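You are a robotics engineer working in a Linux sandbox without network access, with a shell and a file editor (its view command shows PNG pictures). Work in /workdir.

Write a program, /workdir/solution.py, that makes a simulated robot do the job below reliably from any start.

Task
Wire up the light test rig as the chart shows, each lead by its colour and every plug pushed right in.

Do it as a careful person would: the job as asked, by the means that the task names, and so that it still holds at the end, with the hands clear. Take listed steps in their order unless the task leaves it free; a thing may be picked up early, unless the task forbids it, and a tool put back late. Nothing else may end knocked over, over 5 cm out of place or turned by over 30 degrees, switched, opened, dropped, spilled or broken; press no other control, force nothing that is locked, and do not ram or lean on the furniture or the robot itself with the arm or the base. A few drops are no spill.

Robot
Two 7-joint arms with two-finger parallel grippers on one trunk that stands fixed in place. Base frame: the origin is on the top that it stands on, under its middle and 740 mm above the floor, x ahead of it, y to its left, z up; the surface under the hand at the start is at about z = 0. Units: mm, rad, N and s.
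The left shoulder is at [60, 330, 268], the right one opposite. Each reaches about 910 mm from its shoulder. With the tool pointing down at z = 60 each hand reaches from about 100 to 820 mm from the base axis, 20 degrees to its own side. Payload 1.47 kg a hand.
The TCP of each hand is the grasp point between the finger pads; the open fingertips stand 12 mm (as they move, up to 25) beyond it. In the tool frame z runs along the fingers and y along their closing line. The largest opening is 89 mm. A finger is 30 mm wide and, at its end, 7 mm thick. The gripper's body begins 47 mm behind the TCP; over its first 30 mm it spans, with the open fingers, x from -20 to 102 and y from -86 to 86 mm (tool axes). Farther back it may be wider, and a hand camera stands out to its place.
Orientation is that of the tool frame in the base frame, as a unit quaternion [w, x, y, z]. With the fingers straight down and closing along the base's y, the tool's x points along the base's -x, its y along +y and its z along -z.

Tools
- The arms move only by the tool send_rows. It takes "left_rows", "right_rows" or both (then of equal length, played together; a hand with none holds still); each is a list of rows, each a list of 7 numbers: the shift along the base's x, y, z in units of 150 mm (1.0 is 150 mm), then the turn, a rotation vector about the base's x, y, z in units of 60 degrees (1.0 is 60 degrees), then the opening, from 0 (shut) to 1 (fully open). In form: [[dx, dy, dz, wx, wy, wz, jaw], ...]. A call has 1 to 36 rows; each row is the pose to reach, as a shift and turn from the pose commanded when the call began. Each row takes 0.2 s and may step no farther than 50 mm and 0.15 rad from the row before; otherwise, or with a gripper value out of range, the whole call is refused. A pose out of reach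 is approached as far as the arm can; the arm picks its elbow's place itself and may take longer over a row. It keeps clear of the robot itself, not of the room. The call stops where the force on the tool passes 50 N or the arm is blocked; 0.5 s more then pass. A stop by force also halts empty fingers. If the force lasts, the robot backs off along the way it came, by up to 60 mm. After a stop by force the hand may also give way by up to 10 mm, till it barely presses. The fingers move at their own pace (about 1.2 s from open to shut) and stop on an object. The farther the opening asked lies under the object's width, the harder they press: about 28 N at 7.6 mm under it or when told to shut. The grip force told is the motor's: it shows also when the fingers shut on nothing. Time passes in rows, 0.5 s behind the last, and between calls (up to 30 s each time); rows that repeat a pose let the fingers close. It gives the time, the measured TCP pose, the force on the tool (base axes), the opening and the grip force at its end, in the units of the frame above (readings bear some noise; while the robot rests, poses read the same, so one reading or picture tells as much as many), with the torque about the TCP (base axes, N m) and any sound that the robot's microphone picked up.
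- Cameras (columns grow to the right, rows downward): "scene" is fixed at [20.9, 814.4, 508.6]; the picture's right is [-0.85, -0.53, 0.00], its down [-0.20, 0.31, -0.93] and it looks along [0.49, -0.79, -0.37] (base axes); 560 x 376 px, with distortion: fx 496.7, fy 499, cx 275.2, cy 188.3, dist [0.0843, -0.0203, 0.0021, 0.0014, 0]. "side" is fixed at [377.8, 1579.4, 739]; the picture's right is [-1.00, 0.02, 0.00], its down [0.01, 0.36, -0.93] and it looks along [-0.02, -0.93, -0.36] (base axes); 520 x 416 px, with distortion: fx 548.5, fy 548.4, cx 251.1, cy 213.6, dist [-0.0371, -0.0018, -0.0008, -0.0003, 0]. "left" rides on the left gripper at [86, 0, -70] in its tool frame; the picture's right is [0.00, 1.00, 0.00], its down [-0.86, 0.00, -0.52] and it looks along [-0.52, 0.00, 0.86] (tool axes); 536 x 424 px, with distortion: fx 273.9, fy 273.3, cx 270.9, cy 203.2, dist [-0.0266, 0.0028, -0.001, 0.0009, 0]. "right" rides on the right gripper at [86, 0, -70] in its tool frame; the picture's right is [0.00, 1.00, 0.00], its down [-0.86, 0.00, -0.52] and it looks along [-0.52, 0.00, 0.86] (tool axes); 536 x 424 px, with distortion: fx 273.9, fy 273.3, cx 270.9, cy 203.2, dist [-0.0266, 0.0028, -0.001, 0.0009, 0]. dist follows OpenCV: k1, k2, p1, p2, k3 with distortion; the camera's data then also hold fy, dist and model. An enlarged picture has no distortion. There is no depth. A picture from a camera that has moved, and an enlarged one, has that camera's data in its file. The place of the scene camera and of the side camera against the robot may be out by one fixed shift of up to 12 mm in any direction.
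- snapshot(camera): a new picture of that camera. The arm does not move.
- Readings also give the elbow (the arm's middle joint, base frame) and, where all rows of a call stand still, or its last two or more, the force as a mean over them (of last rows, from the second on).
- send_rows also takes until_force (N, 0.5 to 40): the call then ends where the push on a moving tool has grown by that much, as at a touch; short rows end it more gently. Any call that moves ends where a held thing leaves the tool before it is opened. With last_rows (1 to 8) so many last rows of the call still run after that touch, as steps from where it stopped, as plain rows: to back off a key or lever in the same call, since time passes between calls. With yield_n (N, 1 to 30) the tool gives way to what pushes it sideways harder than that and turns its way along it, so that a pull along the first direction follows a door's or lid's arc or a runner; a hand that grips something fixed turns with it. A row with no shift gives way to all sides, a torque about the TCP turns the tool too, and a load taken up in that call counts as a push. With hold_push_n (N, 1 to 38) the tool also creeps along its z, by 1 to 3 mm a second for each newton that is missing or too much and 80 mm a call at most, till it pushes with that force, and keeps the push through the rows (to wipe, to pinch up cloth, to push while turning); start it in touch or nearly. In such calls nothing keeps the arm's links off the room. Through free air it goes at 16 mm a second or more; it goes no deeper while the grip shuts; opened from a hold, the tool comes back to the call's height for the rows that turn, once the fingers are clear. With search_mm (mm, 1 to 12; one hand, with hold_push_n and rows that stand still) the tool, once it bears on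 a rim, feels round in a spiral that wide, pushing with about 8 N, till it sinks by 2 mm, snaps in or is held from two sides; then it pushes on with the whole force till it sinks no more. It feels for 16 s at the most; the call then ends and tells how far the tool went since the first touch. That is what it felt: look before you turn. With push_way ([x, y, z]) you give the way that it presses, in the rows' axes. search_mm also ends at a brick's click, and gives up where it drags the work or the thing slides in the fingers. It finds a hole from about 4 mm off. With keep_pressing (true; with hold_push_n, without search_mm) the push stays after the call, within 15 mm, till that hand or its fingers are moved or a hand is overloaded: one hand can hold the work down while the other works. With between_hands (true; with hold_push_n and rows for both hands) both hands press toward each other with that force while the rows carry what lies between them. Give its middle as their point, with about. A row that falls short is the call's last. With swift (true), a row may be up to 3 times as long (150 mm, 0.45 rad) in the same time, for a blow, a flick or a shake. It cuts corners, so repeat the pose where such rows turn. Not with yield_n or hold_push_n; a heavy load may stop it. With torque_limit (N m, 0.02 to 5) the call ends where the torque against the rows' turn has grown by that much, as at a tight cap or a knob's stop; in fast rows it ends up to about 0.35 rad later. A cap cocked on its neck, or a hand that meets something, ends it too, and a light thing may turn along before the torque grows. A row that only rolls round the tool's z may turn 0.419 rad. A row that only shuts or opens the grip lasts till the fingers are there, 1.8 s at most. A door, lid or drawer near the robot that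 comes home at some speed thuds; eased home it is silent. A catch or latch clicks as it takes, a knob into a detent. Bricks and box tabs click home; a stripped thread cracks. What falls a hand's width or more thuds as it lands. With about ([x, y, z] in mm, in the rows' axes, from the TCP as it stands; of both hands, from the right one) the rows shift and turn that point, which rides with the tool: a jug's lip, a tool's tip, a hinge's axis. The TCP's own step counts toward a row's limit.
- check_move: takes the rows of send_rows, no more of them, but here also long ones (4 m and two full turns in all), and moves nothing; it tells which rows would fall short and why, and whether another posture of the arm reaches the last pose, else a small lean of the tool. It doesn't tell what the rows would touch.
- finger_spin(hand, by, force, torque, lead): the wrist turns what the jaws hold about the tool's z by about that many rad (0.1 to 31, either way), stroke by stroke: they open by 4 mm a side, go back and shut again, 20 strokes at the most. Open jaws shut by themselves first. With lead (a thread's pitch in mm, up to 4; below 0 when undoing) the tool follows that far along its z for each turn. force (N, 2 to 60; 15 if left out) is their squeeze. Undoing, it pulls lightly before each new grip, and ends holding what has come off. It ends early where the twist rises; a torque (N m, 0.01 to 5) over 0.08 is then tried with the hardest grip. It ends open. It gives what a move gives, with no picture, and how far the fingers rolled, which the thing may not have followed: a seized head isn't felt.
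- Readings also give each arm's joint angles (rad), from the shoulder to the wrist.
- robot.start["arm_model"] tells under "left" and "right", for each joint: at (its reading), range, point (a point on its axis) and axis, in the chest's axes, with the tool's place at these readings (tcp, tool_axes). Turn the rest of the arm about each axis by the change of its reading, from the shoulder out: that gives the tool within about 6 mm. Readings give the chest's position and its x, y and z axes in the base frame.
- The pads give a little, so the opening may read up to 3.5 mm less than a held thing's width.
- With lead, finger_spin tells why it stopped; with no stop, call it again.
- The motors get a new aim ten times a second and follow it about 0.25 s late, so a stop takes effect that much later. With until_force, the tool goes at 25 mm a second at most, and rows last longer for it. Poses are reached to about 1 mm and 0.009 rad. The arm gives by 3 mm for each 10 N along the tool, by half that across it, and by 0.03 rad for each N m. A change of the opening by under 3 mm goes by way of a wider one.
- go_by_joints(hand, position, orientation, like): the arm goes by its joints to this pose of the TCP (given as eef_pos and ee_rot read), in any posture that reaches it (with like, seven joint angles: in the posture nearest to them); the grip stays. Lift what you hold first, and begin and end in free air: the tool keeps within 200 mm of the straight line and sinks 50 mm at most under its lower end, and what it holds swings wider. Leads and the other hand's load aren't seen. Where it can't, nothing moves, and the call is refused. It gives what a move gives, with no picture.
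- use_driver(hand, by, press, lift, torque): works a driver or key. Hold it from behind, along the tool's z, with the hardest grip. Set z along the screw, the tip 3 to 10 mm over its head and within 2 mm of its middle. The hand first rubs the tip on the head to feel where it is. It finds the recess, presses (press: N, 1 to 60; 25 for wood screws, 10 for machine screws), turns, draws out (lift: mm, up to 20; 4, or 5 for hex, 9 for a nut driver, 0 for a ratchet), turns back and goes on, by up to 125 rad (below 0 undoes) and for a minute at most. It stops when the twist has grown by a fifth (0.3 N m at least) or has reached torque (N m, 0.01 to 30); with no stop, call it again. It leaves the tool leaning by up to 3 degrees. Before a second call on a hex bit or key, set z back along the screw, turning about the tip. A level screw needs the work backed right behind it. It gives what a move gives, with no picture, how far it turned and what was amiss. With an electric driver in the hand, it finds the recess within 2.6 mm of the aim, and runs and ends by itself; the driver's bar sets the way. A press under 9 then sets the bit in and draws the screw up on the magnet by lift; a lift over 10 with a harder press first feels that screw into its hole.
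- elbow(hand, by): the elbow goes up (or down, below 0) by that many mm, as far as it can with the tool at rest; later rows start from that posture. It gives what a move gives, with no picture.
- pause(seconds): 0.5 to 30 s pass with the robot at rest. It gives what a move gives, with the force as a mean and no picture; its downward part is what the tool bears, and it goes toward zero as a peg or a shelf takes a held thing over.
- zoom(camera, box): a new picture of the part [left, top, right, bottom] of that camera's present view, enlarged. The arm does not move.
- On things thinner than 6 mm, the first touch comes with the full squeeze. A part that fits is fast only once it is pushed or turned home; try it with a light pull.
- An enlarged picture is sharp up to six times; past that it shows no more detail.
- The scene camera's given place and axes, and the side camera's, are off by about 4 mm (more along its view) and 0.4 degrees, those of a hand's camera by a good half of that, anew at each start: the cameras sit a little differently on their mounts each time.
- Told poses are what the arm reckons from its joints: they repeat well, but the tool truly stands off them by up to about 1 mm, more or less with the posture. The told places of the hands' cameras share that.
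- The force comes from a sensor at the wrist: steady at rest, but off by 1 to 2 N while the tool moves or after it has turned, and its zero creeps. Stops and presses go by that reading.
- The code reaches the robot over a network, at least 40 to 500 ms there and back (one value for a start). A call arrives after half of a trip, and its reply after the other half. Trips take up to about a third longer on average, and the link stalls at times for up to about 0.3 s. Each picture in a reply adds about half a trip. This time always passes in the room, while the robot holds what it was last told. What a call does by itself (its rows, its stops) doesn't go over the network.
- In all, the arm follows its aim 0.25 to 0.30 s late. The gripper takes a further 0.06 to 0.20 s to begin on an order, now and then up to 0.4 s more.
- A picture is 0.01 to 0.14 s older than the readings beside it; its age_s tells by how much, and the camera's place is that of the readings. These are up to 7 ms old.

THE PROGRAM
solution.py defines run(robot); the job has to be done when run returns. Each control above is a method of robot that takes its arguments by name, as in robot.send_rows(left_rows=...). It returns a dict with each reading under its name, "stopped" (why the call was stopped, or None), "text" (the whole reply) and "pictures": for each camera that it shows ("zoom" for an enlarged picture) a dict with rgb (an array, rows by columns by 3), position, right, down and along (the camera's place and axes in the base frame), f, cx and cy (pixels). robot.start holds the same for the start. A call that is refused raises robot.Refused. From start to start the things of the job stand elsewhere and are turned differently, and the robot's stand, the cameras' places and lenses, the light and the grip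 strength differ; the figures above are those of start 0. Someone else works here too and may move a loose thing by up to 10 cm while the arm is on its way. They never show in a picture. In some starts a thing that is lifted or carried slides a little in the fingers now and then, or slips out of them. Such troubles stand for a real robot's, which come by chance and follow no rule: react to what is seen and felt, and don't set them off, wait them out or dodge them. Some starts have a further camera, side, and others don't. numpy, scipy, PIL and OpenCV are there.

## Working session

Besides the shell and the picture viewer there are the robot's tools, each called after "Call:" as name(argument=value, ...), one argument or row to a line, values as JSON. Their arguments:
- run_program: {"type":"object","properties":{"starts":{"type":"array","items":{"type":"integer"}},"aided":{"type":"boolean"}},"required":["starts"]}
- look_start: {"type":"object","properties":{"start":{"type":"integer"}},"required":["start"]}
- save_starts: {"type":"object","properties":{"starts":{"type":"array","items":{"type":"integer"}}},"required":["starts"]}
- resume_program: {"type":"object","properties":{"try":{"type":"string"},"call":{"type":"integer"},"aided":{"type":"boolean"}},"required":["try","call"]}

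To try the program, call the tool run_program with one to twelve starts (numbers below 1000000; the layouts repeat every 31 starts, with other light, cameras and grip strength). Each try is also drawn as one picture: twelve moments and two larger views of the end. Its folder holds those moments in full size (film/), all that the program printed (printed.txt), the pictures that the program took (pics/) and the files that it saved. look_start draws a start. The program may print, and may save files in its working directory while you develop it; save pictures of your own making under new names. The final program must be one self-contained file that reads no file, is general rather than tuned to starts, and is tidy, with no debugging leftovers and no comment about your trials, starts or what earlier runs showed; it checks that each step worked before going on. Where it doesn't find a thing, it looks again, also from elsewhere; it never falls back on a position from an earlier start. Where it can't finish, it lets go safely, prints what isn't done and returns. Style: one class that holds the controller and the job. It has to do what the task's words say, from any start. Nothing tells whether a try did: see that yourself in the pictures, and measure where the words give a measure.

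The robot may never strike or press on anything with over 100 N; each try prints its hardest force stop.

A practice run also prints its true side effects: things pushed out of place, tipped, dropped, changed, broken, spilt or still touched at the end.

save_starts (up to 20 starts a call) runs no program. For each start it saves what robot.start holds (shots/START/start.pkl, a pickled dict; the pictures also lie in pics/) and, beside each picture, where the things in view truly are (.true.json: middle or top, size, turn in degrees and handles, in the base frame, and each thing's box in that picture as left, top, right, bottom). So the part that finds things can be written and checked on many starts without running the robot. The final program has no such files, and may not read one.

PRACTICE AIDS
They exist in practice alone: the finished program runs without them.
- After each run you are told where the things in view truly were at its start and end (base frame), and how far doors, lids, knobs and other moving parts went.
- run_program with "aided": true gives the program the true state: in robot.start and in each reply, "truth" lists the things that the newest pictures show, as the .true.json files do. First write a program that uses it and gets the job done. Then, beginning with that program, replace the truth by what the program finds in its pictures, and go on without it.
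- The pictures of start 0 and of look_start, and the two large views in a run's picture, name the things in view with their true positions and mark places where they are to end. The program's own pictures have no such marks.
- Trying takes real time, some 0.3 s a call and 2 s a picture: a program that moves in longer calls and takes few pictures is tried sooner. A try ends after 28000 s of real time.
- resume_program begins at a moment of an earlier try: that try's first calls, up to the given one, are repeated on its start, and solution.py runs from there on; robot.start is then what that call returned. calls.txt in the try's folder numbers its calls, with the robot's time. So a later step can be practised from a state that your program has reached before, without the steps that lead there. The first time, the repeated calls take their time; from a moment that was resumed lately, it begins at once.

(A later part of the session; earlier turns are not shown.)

```bash
cd /workdir && cat dev/p1.py dev/p2.py
```

```text
"""Wire up the light test rig as its chart shows.

The hands look down on the bench to find the row of instruments, read the chart and locate the
sockets. Each plug is then pinched by its barrel, lined up by the hand's camera and pushed in
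until it snaps and sits flush. A plug that cannot be pinched where it lies is first laid in the clear.

A pose is [x, y, z, yaw, tilt, roll] (mm, degrees) of the grip point between the fingertips. Yaw is
where a held plug points, tilt swings the fingers toward its pin, roll turns the hand about its axis.
"""
import itertools
import re
from types import SimpleNamespace as Item

import cv2
import numpy as np
from scipy import ndimage, signal
from scipy.sparse.csgraph import dijkstra
from scipy.spatial import cKDTree
from scipy.spatial.transform import Rotation

HANDS, OTHER = ("left", "right"), {"left": "right", "right": "left"}
MOST_STEPS = 100
AHEAD, LEFT, UP = np.eye(3)
DOWN = np.diag([-1.0, 1.0, -1.0])

# Joint angles of a raised arm: overlooking the bench, and ready to come down with the elbow on top or to either side.
PARK = np.array([0.12, -0.07, 0.0, 0.93, 0.15, 2.58, -2.76])
READY = np.array([[0.0, -0.1, 0.0, 1.1, 0.0, 2.14, 0.0], [-0.9, -0.25, 0.9, 1.1, 0.0, 2.14, 0.0],
                  [0.9, -0.25, -0.9, 1.1, 0.0, 2.14, 0.0]])
FLANGE, REACH, RAISED, PACE = 266.0, 715.0, 480.0, 44.0

# The gripper and how it holds a plug; the edges are those of an open fingertip, in the tool frame.
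FULL_OPEN, WIDE_OPEN, PINCH_OPEN, CABLE_OPEN = 88.8, 44.0, 25.0, 14.0
GRIP_DEPTH, TIP_BEYOND_GRIP, BARREL_BEYOND_GRIP = 19.5, 5.5, 7.0
TILT, GIVE, HOVER, TUG, PUSH_FORCES = 6.0, 2.5, 100.0, 7.5, (18.0, 19.0, 21.0, 24.0)
ROLLS, SOCKET_ROLLS = (0, 5, -5, 10, -10, 15, -15), (0, -6, 6, -12, 12, -18, 18, -24, 24)
NOSE_GRIPS, LAYING_TURNS = (-6.0, -16.0), (0, 45, -45, 90, -90)
FINGERTIP_EDGES = (((11.3, 44.7, 11.6), (-11.0, 44.7, 11.6)), ((15.3, 45.9, 10.3), (15.3, 50.5, 10.3)),
                   ((-14.4, 44.7, 7.0), (-14.4, 44.7, -20.0)), ((16.5, 51.1, 7.0), (16.5, 51.1, -2.0)))

# The rig and its plugs; depths count from the instruments' fronts.
BOX_HEIGHT, BRACKET_DEPTH, CRAMPED = 104.0, 18.0, 75.0
SPHERE_SOCKET, SPHERE_DEPTH, SPHERE_HEIGHT, SPHERE_RADIUS = 6, 143.0, 255.0, 130.0
CHART_DEPTH, CHART_LEAN = 140.0, 20.0
DOTS_DEPTH, DOTS_HEIGHT, DOTS_FROM_FIRST_SOCKET, DOT_RADIUS = 203.0, 283.0, 93.0, 7.5
TRAY_BEYOND_FIRST_SOCKET, LOOP_REACH, SHORT_LEAD = 62.0, 220.0, 400.0
SOCKETS, SOCKET_HEIGHT, RING_RADII = 10, 42.0, (6.25, 9.08)
BARREL_RADIUS, BARREL_HALF, CHAMFER, TAIL, CABLE_RADIUS = 6.9, 14.0, 1.2, 42.0, 2.0
RIMS = ((14.0, 6.9), (14.0, 6.9), (-12.8, 6.9), (-14.0, 5.8), (-14.0, 4.2))
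PLUG_SPACING = (26.0, 10.0)
PIN_LENGTH = {"red": 9.5, "yellow": 9.5, "blue": 14.0, "black": 14.0}

# Colours as (log red/green, log blue/green).
COLOURS = tuple(PIN_LENGTH)
TINTS = {"bench": (-0.45, -0.06), "red": (1.0, -0.07), "yellow": (0.22, -1.15), "blue": (-0.48, 0.55),
         "black": (-0.03, 0.0)}
THIN_TINTS = {"red": (0.45, -0.07), "yellow": (0.05, -0.6)}

# Raised when a step does not work out; the job then looks again and carries on from what it sees.
Setback = RuntimeError


class WiringJob:
    """The arms' controller, the vision and the job itself."""

    def __init__(self, robot):
        self.robot = robot
        self.state = robot.start
        self.aim = {hand: self.tool(hand) for hand in HANDS}
        self.opening = {hand: FULL_OPEN for hand in HANDS}
        self.arms = {hand: self.arm_model(robot.start, hand) for hand in HANDS}
        self.face = None
        self.sockets, self.wiring, self.tried = [], [], []
        self.trail = {hand: [] for hand in HANDS}
        self.lens_shift = {hand: np.zeros(3) for hand in HANDS}
        self.cameras = {}
        self.popped, self.lifted, self.rounds = False, set(), dict.fromkeys(COLOURS, 0)
        self.bumps = self.idle = 0

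    # ------------------------------------------------------------------ poses and kinematics

    @staticmethod
    def heading(yaw):
        return np.array([np.cos(np.radians(yaw)), np.sin(np.radians(yaw)), 0.0])

    @staticmethod
    def yaw_of(way):
        return np.degrees(np.arctan2(way[1], way[0]))

    def offsets(self, points, origin, yaw):
        """How far points lie from an origin along a yaw and across it."""
        return (points - origin) @ np.array([self.heading(yaw), self.heading(yaw + 90)]).T

    @staticmethod
    def wrap(angle):
        return (angle + 180.0) % 360.0 - 180.0

    @staticmethod
    def shifted(pose, shift):
        return np.r_[pose[:3] + shift, pose[3:]]

    @staticmethod
    def turned(pose, turn):
        return pose + [0, 0, 0, turn, 0, 0]

    def drawn_back(self, pose, distance):
        return self.shifted(pose, -distance * self.frame(pose)[1][:, 2])

    @staticmethod
    def frame(pose):
        """The TCP and the tool's axes at a pose."""
        axes = Rotation.from_euler("ZXY", [pose[3], pose[5], -pose[4]], degrees=True).as_matrix() @ DOWN
        return pose[:3] - GRIP_DEPTH * axes[:, 2], axes

    @staticmethod
    def pose_of(tcp, axes):
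        yaw, roll, pitch = Rotation.from_matrix(axes @ DOWN).as_euler("ZXY", degrees=True)
        return np.r_[tcp + GRIP_DEPTH * axes[:, 2], yaw, -pitch, roll]

    def tool(self, hand):
        """The measured TCP and tool axes."""
        axes = Rotation.from_quat(np.roll(self.state[hand + "_ee_rot"], -1)).as_matrix()
        return np.array(self.state[hand + "_eef_pos"], float), axes

    def pose(self, hand):
        return self.pose_of(*self.tool(hand))

    def joints(self, hand):
        return np.array(self.state[hand + "_joint angles"], float)

    @staticmethod
    def arm_model(start, hand):
        model, chest = start["arm_model"][hand], np.array(start["chest position"])
        axis = np.array(model["axis"], float)
        return Item(at=np.array(model["at"]), limits=np.array(model["range"]).T,
                    point=np.array(model["point"]) + chest, axis=axis / np.linalg.norm(axis, axis=1)[:, None],
                    tcp=np.array(model["tcp"]) + chest, tool_axes=np.array(model["tool_axes"]).T)

    def forward(self, hand, joints):
        """The TCP, the tool's axes, and a point and the axis of each joint."""
        arm = self.arms[hand]
        turn, shift = np.eye(3), np.zeros(3)
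        points, axes = np.empty((7, 3)), np.empty((7, 3))
        for k, spin in enumerate(arm.axis * (joints - arm.at)[:, None]):
            points[k], axes[k] = turn @ arm.point[k] + shift, turn @ arm.axis[k]
            turn = turn @ cv2.Rodrigues(spin)[0]
            shift = points[k] - turn @ arm.point[k]
        return turn @ arm.tcp + shift, turn @ arm.tool_axes, points, axes

    def inverse(self, hand, joints, pose):
        """The joints that reach a nearby pose with the least motion, as the arm does; None if none do."""
        goal, goal_axes = self.frame(pose)
        low, high = self.arms[hand].limits
        for _ in range(8):
            tcp, tool_axes, points, axes = self.forward(hand, joints)
            error = np.r_[(goal - tcp) / 1000, cv2.Rodrigues(goal_axes @ tool_axes.T)[0].ravel()]
            if np.abs(error).max() < 1e-3:
                return joints
            jacobian = np.vstack([np.cross(axes, tcp - points).T / 1000, axes.T])
            step = jacobian.T @ np.linalg.solve(jacobian @ jacobian.T + 1e-4 * np.eye(6), error)
            joints = np.clip(joints + step, low, high)
        return None

    @staticmethod
    def steadiness(joints):
        """How far a posture is from the shoulder's singularity, near which the hand tips over in a push."""
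        return np.hypot(np.sin(joints[1]), np.cos(joints[2]))

    # ------------------------------------------------------------------ keeping clear of the room

    @staticmethod
    def hand_balls(tcp, axes, opening):
        """Balls (x, y, z, radius) that cover the hand, and one that keeps its fingertips well above edges."""
        half = [(side * x, opening / 2 + y, z, 3) for side in (-1, 1)
                for x, y, z in ((8.5, 4, 22), (12.5, 9.5, 11), (12.5, 9.5, -15))]
        half += [(0, 43 + 0.43 * opening, -42 - 0.2 * opening, 10), (-12, 38, -59, 13), (12, 38, -59, 13),
                 (0, 18, -84, 36), (0, 12, -125, 38), (0, 0, -175, 42), (0, 42, -162, 12),
                 (-52, 15, -86, 5), (-52, 15, -114, 5), (93, 0, -82, 22), (0, 0, -240, 54), (5, 0, 55, 3)]
        balls = np.vstack([half, np.multiply(half, [1, -1, 1, 1])])
        return np.c_[tcp + balls[:, :3] @ axes.T, balls[:, 3]]

    def balls(self, hand, joints, opening):
        """Balls in the base frame that cover the hand and the wrist, and those that cover the arm to its shoulder."""
        tcp, tool_axes, points, axes = self.forward(hand, joints)
        shoulder, elbow, wrist = points[0], points[3], points[5]
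        back, outer = axes[4] * np.sign(axes[4] @ (elbow - wrist)), axes * np.sign(shoulder[1])
        near = [(wrist, 50), (wrist + 46 * outer[5], 47), (wrist + 65 * back + 50 * outer[5], 47)]
        arm = [(wrist + 125 * back + 20 * outer[5], 50), (wrist + 195 * back, 52), (points[2], 58), (elbow, 56),
               (elbow + 65 * outer[3], 56), (elbow - 90 * back + 55 * outer[3], 56), (elbow - 150 * back, 54),
               ((shoulder + points[2]) / 2 - 20 * outer[1], 58), (shoulder - 70 * outer[1], 62)]
        near, arm = (np.array([[*centre, radius + 6 * self.bumps] for centre, radius in part]) for part in (near, arm))
        return np.vstack([self.hand_balls(tcp, tool_axes, opening), near]), arm

    def depth(self, points):
        """How far points lie behind the instruments' front faces."""
        return (points - self.face.point) @ self.face.inward

    def room_gap(self, balls):
        """The least gap between the balls and the mast, the instruments, the chart and the wall."""
        centres, (x, y, z, radius) = balls[:, :3], balls.T

        def outside(*sides):
            return np.linalg.norm(np.maximum(sides, 0), axis=0) + np.minimum(np.max(sides, axis=0), 0)

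        gaps = [outside(np.hypot(x, y) - 54, z - 65), outside(abs(x) - 82, abs(y) - 26, z - 130),
                outside(x - 35 + 0.2 * z, abs(y) - 25)]
        if self.face is not None:
            depth, along = self.depth(centres), centres @ self.face.along
            beside = along - (self.sockets[SPHERE_SOCKET].point @ self.face.along if self.sockets else along)
            gaps += [outside(-depth, z - BOX_HEIGHT), CHART_DEPTH + 0.3 * (z - BOX_HEIGHT) - depth,
                     np.linalg.norm([depth - SPHERE_DEPTH, beside, z - SPHERE_HEIGHT], axis=0) - SPHERE_RADIUS,
                     along - self.face.wall]
        return np.min(np.min(gaps, axis=0) - radius)

    def fits(self, pose, opening):
        """Whether there is room for a hand at this pose."""
        return self.room_gap(self.hand_balls(*self.frame(pose), opening)) > 3

    def gap(self, hand, joints, opening, other):
        """The least gap between this arm and the room, the arms' columns, its shoulder and the other arm's balls."""
        def apart(some, others):
            return np.min(np.linalg.norm(some[:, None, :3] - others[:, :3], axis=2) - some[:, 3:] - others[:, 3])

        near, arm = self.balls(hand, joints, opening)
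        both = np.vstack([near, arm])
        columns = np.array([[*self.arms[side].point[0][:2], z, 63] for side in HANDS for z in range(0, 281, 20)])
        return min(self.room_gap(both), apart(both, other), apart(near, np.vstack([columns, arm[-1]])))

    def other_balls(self, hand):
        return np.vstack(self.balls(OTHER[hand], self.joints(OTHER[hand]), self.opening[OTHER[hand]]))

    @staticmethod
    def steps(start, waypoints, pace=PACE):
        """Poses one row apart along straight legs; the steps shorten near the table."""
        poses = [np.asarray(start, float)]
        for goal in waypoints:
            begin, leg = poses[-1], goal - poses[-1]
            shares = np.linspace(0, 1, 41)
            stride = np.minimum(pace, 12 + 0.35 * np.maximum(begin[2] + shares[1:] * leg[2], 0))
            rate = np.maximum(np.linalg.norm(leg[:3]) / stride, (np.linalg.norm(leg[3:]) + 0.4 * abs(leg[4])) / 8.0)
            rows = np.r_[0, np.cumsum(rate + 1e-6) / 40]
            marks = np.linspace(0, rows[-1], int(np.ceil(rows[-1])) + 1)[1:]
            poses += [begin + share * leg for share in np.interp(marks, rows, shares)]
        return poses[1:]

    def rehearse(self, hand, start, joints, waypoints, opening, caution):
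        """Play a path through the arm's model, with wider margins for more caution.
        Gives its cost and end, or None if it is not safe."""
        other, (low, high) = self.other_balls(hand), self.arms[hand].limits
        gaps, cost = [self.gap(hand, joints, opening, other)], 0.0
        least_room = min(0.02 + 0.08 * caution, np.minimum(joints - low, high - joints).min() - 0.01)
        for pose in self.steps(start, waypoints):
            reached = self.inverse(hand, joints, pose)
            if reached is None:
                return None
            room, swing = np.minimum(reached - low, high - reached).min(), np.abs(reached - joints).max()
            gaps.append(self.gap(hand, reached, opening, other))
            if room < least_room or swing > 0.8 - 0.3 * caution or gaps[-1] < min(1.5 + 1.5 * caution, gaps[0] - 1):
                return None
            cost += 1 + 10 * max(swing - 0.25, 0) + 10 * max(0.2 - room, 0) + 0.2 * max(20 - gaps[-1], 0)
            joints = reached
        if min(gaps) < min(7 + 7 * caution, gaps[0] - 2, gaps[-1] - 2):
            return None
        return Item(ready=None, start=start, waypoints=list(waypoints), end=waypoints[-1], joints=joints, cost=cost)

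    def detours(self, hand, begin, end):
        """Sets of waypoints between two poses, the plainest first. A long, low way arches over the leads."""
        middle = (begin + end) / 2
        outward = (middle[:3] - self.arms[hand].point[0]) * [1, 1, 0]
        if middle[2] > 140 or np.linalg.norm(end[:3] - begin[:3]) < 160:
            yield []
        middle[2] = max(middle[2], 140)
        for shift in (-30 * AHEAD, 70 * outward / np.linalg.norm(outward), -90 * AHEAD):
            yield [self.shifted(middle, shift)]
        yield [self.shifted(pose, [-70, 0, 20]) for pose in (begin, end)]

    def route(self, hand, goals, opening, after=None, lead_in=(), allowed=None, direct=False):
        """A safe path through lead_in and on through goals, or None if there is none. It begins where the hand is,
        or where the route `after` ends."""
        start, joints = (self.pose(hand), self.joints(hand)) if after is None else (after.end, after.joints)
        shoulder = self.arms[hand].point[0]
        if not all(self.fits(goal, opening) and np.linalg.norm(self.drawn_back(goal, FLANGE)[:3] - shoulder) < REACH
                   for goal in goals):
            return None
        begin = lead_in[-1] if len(lead_in) else start
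        turn = self.wrap(goals[0][3] - begin[3])
< truncated lines 287-288 >
...+ turn - goals[0][3]) for goal in goals]
            for via in [[]] if direct else self.detours(hand, begin, ahead[0]):
                waypoints = [*lead_in, *via, *ahead]
                if allowed is None or all(allowed(pose) for pose in self.steps(start, waypoints)):
                    path = self.rehearse(hand, start, joints, waypoints, opening, caution=after is not None)
                    if path is not None:
                        return path
        return None

    def ready_postures(self, hand, pose):
        """Raised postures in line with a pose, from which the arm can come down to it."""
        arm = self.arms[hand]
        way, sense = self.drawn_back(pose, FLANGE)[:3] - arm.point[0], arm.axis[0][2]
        bearing = np.arctan2(way[1], way[0])
        roll = np.radians(self.wrap(180 - sense * (pose[3] - np.degrees(bearing))))
        for posture, roll in itertools.product(READY, [roll] if abs(roll) < 2.6 else np.copysign(2.6, [roll, -roll])):
            joints = posture + [sense * bearing, 0, 0, 0, 0, 0, roll]
            yield Item(joints=joints, end=self.pose_of(*self.forward(hand, joints)[:2]))

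    def can_swing(self, hand, start, end):
        """Whether there is room to turn the joints evenly from one posture to another."""
        other = self.other_balls(hand)
        postures = np.linspace(start, end, int(np.abs(end - start).max() / 0.15) + 2)
        gaps = [self.gap(hand, joints, FULL_OPEN, other) for joints in postures]
        return min(gaps) > min(15, gaps[0] - 2)

    def descents(self, hand, goals, opening):
        """The ways for a raised arm to swing to a ready posture and come down through goals."""
        for ready in self.ready_postures(hand, goals[0]):
            path = self.route(hand, goals, opening, ready)
            if path and self.can_swing(hand, self.joints(hand), ready.joints):
                path.ready = ready.joints
                yield path

    # ------------------------------------------------------------------ moving

    def rows_to(self, hand, poses):
        tcp, axes = self.aim[hand]
        return [np.r_[(goal - tcp) / 150, Rotation.from_matrix(goal_axes @ axes.T).as_rotvec(degrees=True) / 60,
                      self.opening[hand] / FULL_OPEN].tolist() for goal, goal_axes in map(self.frame, poses)]

    def sounds(self):
        """What was heard of the plugs in the last move: one snaps as it goes home and pops as it comes out."""
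        return re.findall("snap|pop", self.state["text"].partition("heard:")[2].partition("\n")[0])

    def send(self, hand, poses, batch=36, **options):
        """Play poses as rows and keep track of the commanded pose. Gives why it stopped, or None."""
        for first in range(0, len(poses), batch):
            part = poses[first:first + batch]
            self.state = self.robot.send_rows(**{hand + "_rows": self.rows_to(hand, part)}, **options)
            self.aim[hand] = self.frame(part[-1])
            self.popped |= "pop" in self.sounds()
            self.bumps += "blocked" in (self.state["stopped"] or "")
            short = np.linalg.norm(self.tool(hand)[0] - self.aim[hand][0]) > 8
            if self.state["stopped"] or short or "hold_push_n" in options:
                self.aim[hand] = self.tool(hand)
                return self.state["stopped"] or ("the arm fell short" if short else None)
        return None

    def move(self, hand, start, waypoints, pace=PACE, **options):
        """Go through waypoints whose yaw counts on from that of start, a pose near the present one."""
        aim = self.pose_of(*self.aim[hand])
        aim[3] = start[3] + self.wrap(aim[3] - start[3])
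        poses = self.steps(aim, waypoints, pace)
        stop = self.send(hand, poses, **options)
        misses = [np.linalg.norm(pose[:3] - self.pose(hand)[:3]) for pose in poses]
        self.trail[hand] += [aim, *poses[:np.argmin(misses) if stop else -1]]
        return stop

    def nudge(self, hand, pose, pace=20.0, **options):
        """A short straight move."""
        return self.move(hand, pose, [pose], pace, **options)

    def follow(self, hand, path, legs=None, **options):
        """Follow a path, or so many of its legs."""
        if path is None:
            raise Setback(f"no safe way for the {hand} arm")
        if path.ready is not None:
            self.swing(hand, path.ready)
        stop = self.move(hand, path.start, path.waypoints[:legs], **options)
        if stop:
            raise Setback(stop)

    def carry(self, hand, path, legs=None):
        """Follow a path with a lead in the hand, and give way at a tug. The force's zero drifts as the wrist turns,
        so it is taken anew every few rows."""
        if self.move(hand, path.start, path.waypoints[:legs], batch=3, until_force=TUG):
            self.nudge(hand, self.trail[hand][-2], until_force=2 * TUG)
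            raise Setback("the lead was caught on something, or slipped")

    def approach(self, hand, goals, opening):
        """A way for an empty hand through goals: straight across if it is low and can, else after going up."""
        self.park(OTHER[hand])
        here = Item(end=self.pose(hand), joints=self.joints(hand))
        path = here.end[2] < RAISED and self.route(hand, goals, opening, here)
        if path:
            return path
        self.park(hand)
        return next(self.descents(hand, goals, opening), None)

    def go(self, hand, pose):
        self.follow(hand, self.approach(hand, [pose], self.opening[hand]))

    def set_opening(self, hand, opening):
        self.opening[hand] = opening
        self.send(hand, [self.pose_of(*self.aim[hand])])

    def swing(self, hand, joints):
        """Go to a posture by the joints, in free air."""
        tcp, axes = self.forward(hand, joints)[:2]
        if np.abs(joints - self.joints(hand)).max() < 0.2 and np.linalg.norm(tcp - self.tool(hand)[0]) < 5:
            return
        if not self.can_swing(hand, self.joints(hand), joints):
            raise Setback(f"no room to swing the {hand} arm")
        self.state = self.robot.go_by_joints(hand=hand, position=tcp.tolist(), like=joints.tolist(),
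                                             orientation=np.roll(Rotation.from_matrix(axes).as_quat(), 1).tolist())
        self.aim[hand], self.trail[hand] = self.tool(hand) if self.state["stopped"] else (tcp, axes), []
        self.popped |= "pop" in self.sounds()
        if self.state["stopped"]:
            raise Setback(self.state["stopped"])

    def retrace(self, hand):
        """Take an empty hand back up the way that it came down, keeping above the leads."""
        poses = np.array([self.pose(hand), *self.trail[hand][::-1]])
        poses[:, 2], poses[:, 3] = np.maximum(poses[:, 2], 70), np.unwrap(poses[:, 3], period=360)
        self.follow(hand, Item(ready=None, start=poses[0], waypoints=poses))

    def park(self, hand):
        """Take an empty hand up to where it overlooks the bench."""
        pose, opening = self.pose(hand), self.opening[hand]
        if pose[2] < RAISED:
            rise = np.clip(76 - pose[2], 0, 50)
            leaning = self.drawn_back(pose + [0, 0, 0, 0, 6, 0], rise)
            lifts = [[leaning], [self.drawn_back(pose, rise)], [self.shifted(pose, rise * UP)]]
            lifts += [[leaning, self.shifted(leaning, [-70, aside, 30])] for aside in (140, -140)]
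            exits = [ready.end for ready in self.ready_postures(hand, pose)]
            exits += [self.shifted(pose, [ahead, 0, 120]) for ahead in (-80, 0, 80)]
            paths = (self.route(hand, [end], opening, lead_in=lift) for end in exits for lift in lifts)
            path = next((path for path in paths if path and self.can_swing(hand, path.joints, PARK)), None)
            if path is None or self.move(hand, path.start, path.waypoints):
                self.retrace(hand)
        self.swing(hand, PARK)

    # ------------------------------------------------------------------ pictures

    @staticmethod
    def project(view, points):
        x, y, z = np.moveaxis((points - view.position) @ view.axes, -1, 0)
        x, y = x / np.maximum(z, 1), y / np.maximum(z, 1)
        k1, k2, p1, p2, k3 = view.dist
        r2 = x * x + y * y
        gain = 1 + r2 * (k1 + r2 * (k2 + r2 * k3)) + 2 * p1 * y + 2 * p2 * x
        return np.stack([x * gain + p2 * r2, y * gain + p1 * r2], axis=-1) * view.focal + view.centre

    @staticmethod
    def sample(image, pixels):
        """The image's values at a grid of pixels; NaN outside it."""
        return cv2.remap(image, pixels.astype(np.float32), None, cv2.INTER_LINEAR, borderValue=(np.nan,) * 3)

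    def view_of(self, hand, picture):
        """A hand camera's picture as log intensities, with the camera's corrected place."""
        dist = picture.get("dist")
        return Item(image=np.log(picture["rgb"].astype(np.float32) + 4),
                    position=picture["position"] + self.tool(hand)[1] @ self.lens_shift[hand],
                    axes=np.array([picture[name] for name in ("right", "down", "along")]).T,
                    focal=np.array([picture["f"], picture.get("fy") or picture["f"]]),
                    centre=np.array([picture["cx"], picture["cy"]]), dist=np.zeros(5) if dist is None else dist)

    def snapshot(self, hand):
        return self.view_of(hand, self.robot.snapshot(camera=hand)["pictures"][hand])

    def look(self, hand, points, margin=0.0):
        """An enlarged picture of the points and what lies within margin of them."""
        camera, (tcp, axes) = self.cameras[hand], self.tool(hand)
        spokes = margin * np.vstack([camera.axes.T[:2], -camera.axes.T[:2]])
        pixels = self.project(camera, (((np.atleast_2d(points) - tcp) @ axes)[:, None] + spokes).reshape(-1, 3))
        size = np.array(camera.image.shape[1::-1])
        low, high = np.clip(pixels.min(axis=0), 0, size), np.clip(pixels.max(axis=0), 0, size)
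        half = size * np.clip(np.max((high - low) / size), 1 / 6, 1) / 2
        middle = np.clip((low + high) / 2, half, size - half)
        reply = self.robot.zoom(camera=hand, box=np.rint(np.r_[middle - half, middle + half]).astype(int).tolist())
        return self.view_of(hand, reply["pictures"]["zoom"])

    def trace(self, view, lines):
        """The middle and the normal of each piece of these polylines, in a picture."""
        begins = self.project(view, np.vstack([line[:-1] for line in lines]))
        run = self.project(view, np.vstack([line[1:] for line in lines])) - begins
        return begins + run / 2, run[:, ::-1] * [1, -1] / (np.linalg.norm(run, axis=1, keepdims=True) + 1e-9)

    def fit(self, view, image, model, spread, knee):
        """Vary a model's parameters about zero until the lines that it draws lie on edges in the image.
        Gives them and the share of the lines that was found; an edge whose slope is knee counts half."""
        trials = np.random.default_rng(0).normal(size=(500, len(spread)))
        trials[0] = 0
        results = []
        for best in trials[:14]:
            for scale in 0.6 * 0.45 ** np.arange(5):
                pixels, normals = self.trace(view, model(best * spread))
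                slopes = np.array([((self.trace(view, model((best + step) * spread))[0] - pixels) * normals).sum(1)
                                   for step in scale * np.eye(len(spread))])
                sway = np.linalg.norm(slopes, axis=0).max()
                offsets = np.arange(-int(3 * sway) - 6, int(3 * sway) + 7)
                profiles = np.atleast_3d(self.sample(image, pixels[:, None] + offsets[:, None] * normals[:, None]))
                edges = np.linalg.norm(ndimage.gaussian_filter1d(profiles, 1.2, axis=1, order=1), axis=2)
                edges = ndimage.gaussian_filter1d(np.nan_to_num(edges / (edges + knee)), 0.6 + sway / 10)
                places = np.stack(np.broadcast_arrays(trials @ slopes - offsets[0], np.arange(len(pixels))), -1)
                tried = best + scale * trials
                scores = np.nan_to_num(self.sample(edges, places)).mean(axis=1) * np.exp(-0.01 * (tried ** 2).sum(1))
                best = tried[scores.argmax()]
            results.append((best * spread, scores.max()))
        return max(results, key=lambda result: result[1])

    @staticmethod
    def shading(view):
        """A picture's intensities on a scale that keeps the grain of its dark parts small."""
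        return np.log(cv2.GaussianBlur(np.exp(view.image), (0, 0), 0.8) + 15)

    @staticmethod
    def circles(image, radii):
        """How well edges follow circles of these radii (pixels) about each pixel, up to 1."""
        smooth = ndimage.gaussian_filter(image, (1.0, 1.0, 0))
        edges = np.nan_to_num(((np.gradient(smooth, axis=1) + 1j * np.gradient(smooth, axis=0)) ** 2).sum(axis=2))
        span = np.arange(-int(max(radii)) - 3, int(max(radii)) + 4)
        offset = span + 1j * span[:, None]
        weight = sum(np.exp(-(abs(offset) - radius) ** 2 / 2) for radius in radii)
        kernel = weight / weight.sum() * np.exp(-2j * np.angle(offset))
        return signal.fftconvolve(edges / (abs(edges) + 0.03 ** 2), kernel, mode="same").real

    @staticmethod
    def peaks(score, size, least):
        """The row and column of each local maximum over least, the best first."""
        found = np.argwhere((score == ndimage.maximum_filter(score, size)) & (score > least))
        return [tuple(place) for place in found[np.argsort(-score[tuple(found.T)])]]

    @staticmethod
    def arc(centre, first, second, radius, begin=0.0, end=360.0):
        angles = np.radians(np.linspace(begin, end, int(abs(end - begin) / 10) + 1))[:, None]
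        return centre + radius * (np.cos(angles) * first + np.sin(angles) * second)

    def calibrate(self, hand):
        """Find how far the camera sits from its told place, from where it shows the open fingertips."""
        lines = [np.linspace(begin, end, 9) * [1, side, 1] for side in (1, -1) for begin, end in FINGERTIP_EDGES]
        shifts, self.lens_shift[hand] = [], np.zeros(3)
        for nod in (0.7, 0.35, 1.0, 0.0):
            self.swing(hand, PARK - [0, 0, 0, 0, 0, nod, 0])
            camera, (tcp, axes) = self.snapshot(hand), self.tool(hand)
            camera.position, camera.axes = (camera.position - tcp) @ axes, axes.T @ camera.axes
            brightness = camera.image.max(axis=2)
            pads = self.sample(brightness, self.project(camera, np.array([[[0, 45, -8], [0, -45, -8]]]))).max()
            shift, found = self.fit(camera, np.clip(brightness - pads, 0, 0.9),
                                    lambda shift: [line - shift for line in lines], [2.5, 2.5, 2.5], 0.05)
            self.note("lens", hand, nod, shift, found)
            shifts += [shift] if found > 0.55 else []
            if len(shifts) == 2:
                break
        self.lens_shift[hand] = np.mean(shifts or [np.zeros(3)], axis=0)
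        camera.position += self.lens_shift[hand]
        self.cameras[hand] = camera
        self.park(hand)
```

```bash
cd /workdir && cat dev/p3.py
```

```text
    @staticmethod
    def at_height(view, point, height):
        """Where the line of sight through a point is at a given height."""
        return point + (view.position - point) * (height - point[2]) / (view.position[2] - point[2])

    @staticmethod
    def grid(origin, down, rows, across, columns):
        return origin + rows[:, None, None] * down + columns[:, None] * across

    def flatten(self, view, grid):
        return self.sample(view.image, self.project(view, grid))

    @staticmethod
    def tint_gap(image, tint):
        return np.linalg.norm(image[..., [0, 2]] - image[..., 1:2] - np.float32(tint), axis=-1)

    def balanced(self, image):
        """The image scaled so that the bench has its usual tint and a green level of zero."""
        bench = image[self.tint_gap(image, TINTS["bench"]) < 0.25]
        if len(bench) < 100:
            raise Setback("the bench is not in view")
        return image - np.median(bench, axis=0) + np.float32([TINTS["bench"][0], 0, TINTS["bench"][1]])

    def likeness(self, image):
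        """How much each pixel of a balanced map of the bench (1 mm a pixel) has each colour, 0 to 1,
        and which pixels are merely bench beside a coloured thing, dark with its shadow."""
        def vote(tint):
            return np.exp(-self.tint_gap(image, tint).astype(float) ** 2 / 0.06)

        votes = {name: vote(tint) + vote(THIN_TINTS.get(name, tint)) for name, tint in TINTS.items()}
        total = sum(votes.values())
        shares = {name: np.nan_to_num(votes[name] / total).astype(np.float32) for name in COLOURS}
        level = ndimage.gaussian_filter(np.nan_to_num(image.max(axis=2)), 0.7)
        neutral = shares.pop("black")
        dark = np.clip(3 * (ndimage.grey_closing(np.minimum(level, 0.1), 25) - level) - 0.7, 0, 1)
        coloured = sum(shares.values())
        beside = ndimage.maximum_filter(coloured, 9)
        shares["black"] = np.maximum(neutral * np.clip(1 - 4 * level, 0, 1) * (1 - beside), dark * (1 - coloured))
        shares["metal"] = neutral * np.clip(4 * level - 0.6, 0, 1)
        shares["bench"] = np.nan_to_num(votes["bench"] / total).astype(np.float32)
        return shares, ndimage.maximum_filter(beside > 0.5, 5) & (shares["bench"] > 0.5)

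    # ------------------------------------------------------------------ finding the rig

    def set_face(self, point, yaw, wall):
        self.face = Item(point=point, yaw=yaw, inward=self.heading(yaw), along=self.heading(yaw + 90), wall=wall)
        self.note("face", self.face.point, self.face.yaw, self.face.wall)

    def find_face(self):
        """The line along which the bench ends at the instruments' fronts, and the wall that ends it on the right."""
        ground = self.grid(np.zeros(3), AHEAD, np.arange(200.0, 620, 2), LEFT, np.arange(-760.0, 460, 2))
        ends, seen = [], []
        for hand in HANDS:
            tint_gap = self.tint_gap(self.balanced(self.flatten(self.snapshot(hand), ground)), TINTS["bench"])
            bench = ndimage.grey_closing(~(tint_gap > 0.16), (15, 1))
            ends.append(ground[1:][bench[:-1] & ~bench[1:]])
            seen.append(ground[ndimage.binary_opening(tint_gap < 0.2, iterations=4)])
        ends, yaws, ranges = np.vstack(ends), np.arange(-15, 15.1, 0.25), np.arange(250.0, 600.0)
        votes = [np.histogram(ends @ self.heading(yaw), ranges)[0] for yaw in yaws]
        row, column = self.peaks(ndimage.gaussian_filter(np.array(votes, float), (1, 2)), 3, -1)[0]
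        wall = np.min(np.vstack(seen) @ self.heading(yaws[row] + 90)) + 8
        self.set_face(ranges[column] * self.heading(yaws[row]), yaws[row], wall)

    def facing(self, distance, along, height, tilt):
        """A pose that looks at the rig from a distance in front of it."""
        point = self.face.point - distance * self.face.inward + along * self.face.along + height * UP
        return np.r_[point, self.face.yaw, tilt, 0]

    def find_rings(self, hand, along):
        """The centre and the clearness of each socket's ring on a stretch of the instruments' fronts."""
        panel = self.grid(self.face.point, UP, SOCKET_HEIGHT + np.arange(-24, 24, 0.5),
                          self.face.along, along + np.arange(-110, 110, 0.5))
        view = self.look(hand, panel[::5, ::5].reshape(-1, 3))
        score = self.circles(cv2.GaussianBlur(self.flatten(view, panel), (0, 0), 0.8), 2 * np.array(RING_RADII))
        return [Item(point=self.at_height(view, panel[place], SOCKET_HEIGHT), yaw=self.face.yaw, score=score[place])
                for place in self.peaks(score, 81, 0.55)]

    def distinct(self, finds, spacing):
        """The best of each group of finds that lie within a spacing, along and across their yaw."""
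        kept = []
        for find in sorted(finds, key=lambda find: -find.score):
            if all(np.any(abs(self.offsets(find.point, other.point, other.yaw)) > spacing) for other in kept):
                kept.append(find)
        return kept

    def find_sockets(self):
        """The sockets, from left to right."""
        rings = []
        for hand, along in (("left", 160), ("left", -190), ("right", -130), ("right", 210)):
            self.go(hand, self.facing(100, along, 230, 8))
            for aside in (-180, 0, 180):
                rings = self.distinct(rings + self.find_rings(hand, along + aside), 30)
            if len(rings) >= SOCKETS:
                self.sockets = sorted(rings[:SOCKETS], key=lambda ring: -ring.point @ self.face.along)
                slope, distance = np.polyfit(*np.array([ring.point[1::-1] for ring in self.sockets]).T, 1)
                self.set_face(distance * AHEAD, -np.degrees(np.arctan(slope)), self.face.wall)
                self.note("sockets", *[(ring.point, ring.score) for ring in self.sockets], len(rings))
                return
        raise Setback("not all sockets were found")

    def read_dots(self, view, middle):
        """The colour of each of the chart's dots, from left to right; None for a socket that stays free."""
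        slope = np.cos(np.radians(CHART_LEAN)) * UP + np.sin(np.radians(CHART_LEAN)) * self.face.inward
        image = self.flatten(view, self.grid(middle, slope, np.arange(-45, 45), -self.face.along, np.arange(-220, 220)))
        dots = self.peaks(self.circles(image, [DOT_RADIUS]), 21, 0.5)
        dots = sorted([dot for dot in dots if abs(dot[0] - dots[0][0]) < 8], key=lambda dot: dot[1])
        ink = ndimage.uniform_filter(np.nan_to_num(image - np.nanmedian(image, axis=(0, 1))), (5, 5, 1))
        return [min(COLOURS, key=lambda name: self.tint_gap(ink[dot], TINTS[name])) if ink[dot].min() < -0.4 else None
                for dot in dots]

    def read_chart(self):
        """Give each socket the colour of the lead that the chart draws to it."""
        along = self.sockets[0].point @ self.face.along - DOTS_FROM_FIRST_SOCKET
        middle = self.facing(-DOTS_DEPTH, along, DOTS_HEIGHT, 0)[:3]
        for hand, (aside, height) in itertools.product(HANDS, ((0, 400), (60, 430), (30, 370))):
            self.go(hand, self.facing(min(120, self.face.point[0] - 300), min(along, 160) - aside, height, 45))
            colours = self.read_dots(self.look(hand, middle + np.outer([-210, 210], self.face.along)), middle)
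            self.note("chart", colours)
            if len(colours) == SOCKETS and all(colours.count(colour) == 2 for colour in COLOURS):
                self.wiring = [Item(point=socket.point, number=number + 1, colour=colour, seated=False)
                               for number, (socket, colour) in enumerate(zip(self.sockets, colours)) if colour]
                return
        raise Setback("the chart could not be read")

    # ------------------------------------------------------------------ finding the leads

    def on_open_bench(self, points):
        """Whether points lie on the part of the bench that the leads may use."""
        along, (x, y) = points @ self.face.along, np.moveaxis(points, -1, 0)[:2]
        tray = self.sockets[0].point @ self.face.along + TRAY_BEYOND_FIRST_SOCKET
        return ((self.depth(points) < -3) & (along < tray) & (along > self.face.wall)
                & (np.hypot(x - 10, y) > 85) & (np.hypot(x - 55, abs(y) - 330) > 75))

    def match_plug(self, shares, colour, place):
        """The score, place (row, column) and yaw of the plug that best explains the colour around a place."""
        def mean(image, lengths, widths):
            spots = centres[:, None, None] + turns[:, None] * np.add.outer(lengths, 1j * np.array(widths)).ravel()
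            values = self.sample(image, np.stack([spots.imag, spots.real], -1).reshape(len(centres), -1, 2))
            return np.nan_to_num(values).reshape(spots.shape).mean(axis=2)

        own, dark = shares[colour], shares["black"] - 2 * shares["metal"]
        shifts, turns = np.arange(-7.5, 8, 1.5), np.exp(1j * np.radians(np.arange(0, 360, 5)))
        centres = np.add.outer(place[0] + shifts, 1j * (place[1] + shifts)).ravel()
        length = np.linspace(-12, 12, 7)
        barrel = (np.min([mean(own, length, (width,)) for width in (-4.5, 0, 4.5)], axis=0)
                  - 0.25 * mean(own, (-18, 18), (-6.5, 6.5)) - 0.5 * mean(own, length, (-10, 10))
                  - 1.2 * np.maximum(mean(shares["bench"], length, (-2, 0, 2)) - 0.15, 0)
                  - 1.2 * np.maximum(mean(own, (19, 22), (-5, -2, 2, 5)) - 0.5, 0))
        tail = (mean(dark, (-17, -19, -21), (-2, 0, 2)) - mean(dark, (17, 19, 21), (-2, 0, 2))
                + mean(own, (-28, -31, -34), (-1.5, 0, 1.5)) - mean(own, (28, 31, 34), (-1.5, 0, 1.5)))
        scores = barrel + 0.2 * tail
        centre, turn = np.unravel_index(scores.argmax(), scores.shape)
        return scores.max(), np.array([centres[centre].real, centres[centre].imag]), np.angle(turns[turn], deg=True)

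    def find_leads(self, view, corner, size):
        """The loose plugs on a patch of the bench, and for each colour the points that its lead covers."""
        ground = self.grid(np.r_[corner[:2], BARREL_RADIUS], AHEAD, np.arange(size[0]), LEFT, np.arange(size[1]))
        shares, shadows = self.likeness(self.balanced(self.flatten(view, ground)))
        plugs, usable = [], self.on_open_bench(ground)
        for colour in COLOURS:
            for place in 9 * np.argwhere((ndimage.gaussian_filter(shares[colour], 4) * usable)[::9, ::9] > 0.45):
                score, spot, yaw = self.match_plug(shares, colour, place)
                point = ground[0, 0] + np.r_[spot, 0]
                front = self.at_height(view, point, SOCKET_HEIGHT) + BARREL_HALF * self.face.inward
                seated = any(socket.seated and np.linalg.norm(front - socket.point) < 14 for socket in self.wiring)
                score -= 0.1 * max(self.depth(point) + 13, 0)
                if score > 0.55 and abs(spot - place).max() < 7 and not seated:
                    plugs.append(Item(colour=colour, point=point, yaw=yaw, score=score))
        usable &= ~shadows & (self.depth(ground) < -BRACKET_DEPTH)
        covered = {colour: ground[::2, ::2][((shares[colour] > 0.5) & usable)[::2, ::2]] for colour in COLOURS}
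        return Item(plugs=self.distinct(plugs, PLUG_SPACING), covered=covered)

    def survey_bench(self, turn):
        """What the raised hands see of the leads, each on its own side, with the arms turned inward by an angle."""
        plugs, covered = [], dict.fromkeys(COLOURS, np.empty((0, 3)))
        for hand, side in zip(HANDS, (1, -1)):
            self.swing(hand, PARK + [turn, 0, 0, 0, 0, -turn / 3, turn / 2])
            corner = np.array([50.0, min(-50 * side, 560 * side), 0])
            size = np.array([self.face.point[0] - 30, 610, 0])
            view = self.look(hand, corner + size * [[0, 0, 0], [0, 1, 0], [1, 0, 0], [1, 1, 0]])
            half = self.find_leads(view, corner, size)
            plugs += [plug for plug in half.plugs if side * plug.point[1] > -20]
            covered = {colour: np.vstack([covered[colour], points[side * points[:, 1] > 0]])
                       for colour, points in half.covered.items()}
            self.park(hand)
        self.note("bench", *[(plug.colour, plug.point[:2], plug.yaw, plug.score) for plug in self.distinct(plugs, PLUG_SPACING)])
        return Item(plugs=self.distinct(plugs, PLUG_SPACING), covered=covered)

    # ------------------------------------------------------------------ close looks

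    def outline(self, view, centre, axis):
        """The outline that a plug's barrel shows to a camera."""
        sight = view.position - centre
        side = np.cross(axis, sight) / np.linalg.norm(np.cross(axis, sight))
        top = np.cross(side, axis) * np.copysign(1, -sight @ axis)
        front, rear = (self.arc(centre + end * axis, np.sign(end) * top, side, BARREL_RADIUS, -90, 90)
                       for end in (BARREL_HALF, CHAMFER - BARREL_HALF))
        return [front, rear, np.linspace(front[0], rear[0], 15), np.linspace(front[-1], rear[-1], 15)]

    def rims(self, centre, axis, side):
        """The upper part of each rim of a plug, as seen from behind."""
        top = np.cross(axis, side)
        return [self.arc(centre + along * axis, top, side, radius, -60, 60)
                for along, radius in RIMS]

    def refine_plug(self, view, plug):
        """A lying plug's place and yaw from its outline."""
        def model(change):
            return self.outline(view, plug.point + change[:3], self.heading(plug.yaw + change[3]))

        tints = cv2.GaussianBlur(view.image[..., [0, 2]] - view.image[..., 1:2], (0, 0), 1.0)
        knee = 0.12 * np.linalg.norm(np.subtract(TINTS[plug.colour], TINTS["bench"]))
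        change, found = self.fit(view, tints, model, [1.5, 1.5, 1.0, 4.0], knee)
        self.note("refine", plug.colour, plug.point, plug.yaw, plug.score, change, found)
        point = self.at_height(view, plug.point + change[:3], BARREL_RADIUS)
        return Item(colour=plug.colour, point=point, yaw=plug.yaw + change[3], score=plug.score)

    def see_hold(self, hand, hold):
        """How the plug lies in the fingers, given how it is thought to. It may have slid along its axis,
        been taken up with its tail raised, or swivelled nose up about the grip."""
        point, axes = self.pose(hand)[:3], self.tool(hand)[1]
        centre, axis = point + axes @ hold.offset, axes @ self.pin_way(hold.tilt)
        view = self.look(hand, centre, 22)
        ways = np.array([axis, axes[:, 1], (centre - view.position) / np.linalg.norm(centre - view.position)])

        def moved(change):
            pivot = BARREL_HALF if change[3] > 0 else -BARREL_BEYOND_GRIP
            turned = axes @ self.pin_way(hold.tilt + change[3])
            return centre + change[:3] @ ways + pivot * (axis - turned), turned

        change, found = self.fit(view, self.shading(view), lambda change: self.rims(*moved(change), axes[:, 1]),
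                                 [3.0, 0.6, 1.0, 14.0], 0.04)
        self.note("hold", hold.offset, change, found)
        return Item(offset=(moved(change)[0] - point) @ axes, tilt=hold.tilt + change[3], found=found)

    def see_socket(self, hand, socket):
        """A socket's centre as this hand's camera has it from close by."""
        view = self.look(hand, socket.point, 20)
        sight = (socket.point - view.position) / np.linalg.norm(socket.point - view.position)
        ways = np.array([self.face.along, UP, sight])

        def model(change):
            return [self.arc(socket.point + change @ ways, UP, self.face.along, radius) for radius in RING_RADII]

        change, found = self.fit(view, self.shading(view), model, [2.5, 2.5, 2.5], 0.04)
        self.note("socket", socket.number, socket.point, socket.point + change @ ways, found)
        return self.at_height(view, socket.point + change @ ways, SOCKET_HEIGHT), found
```

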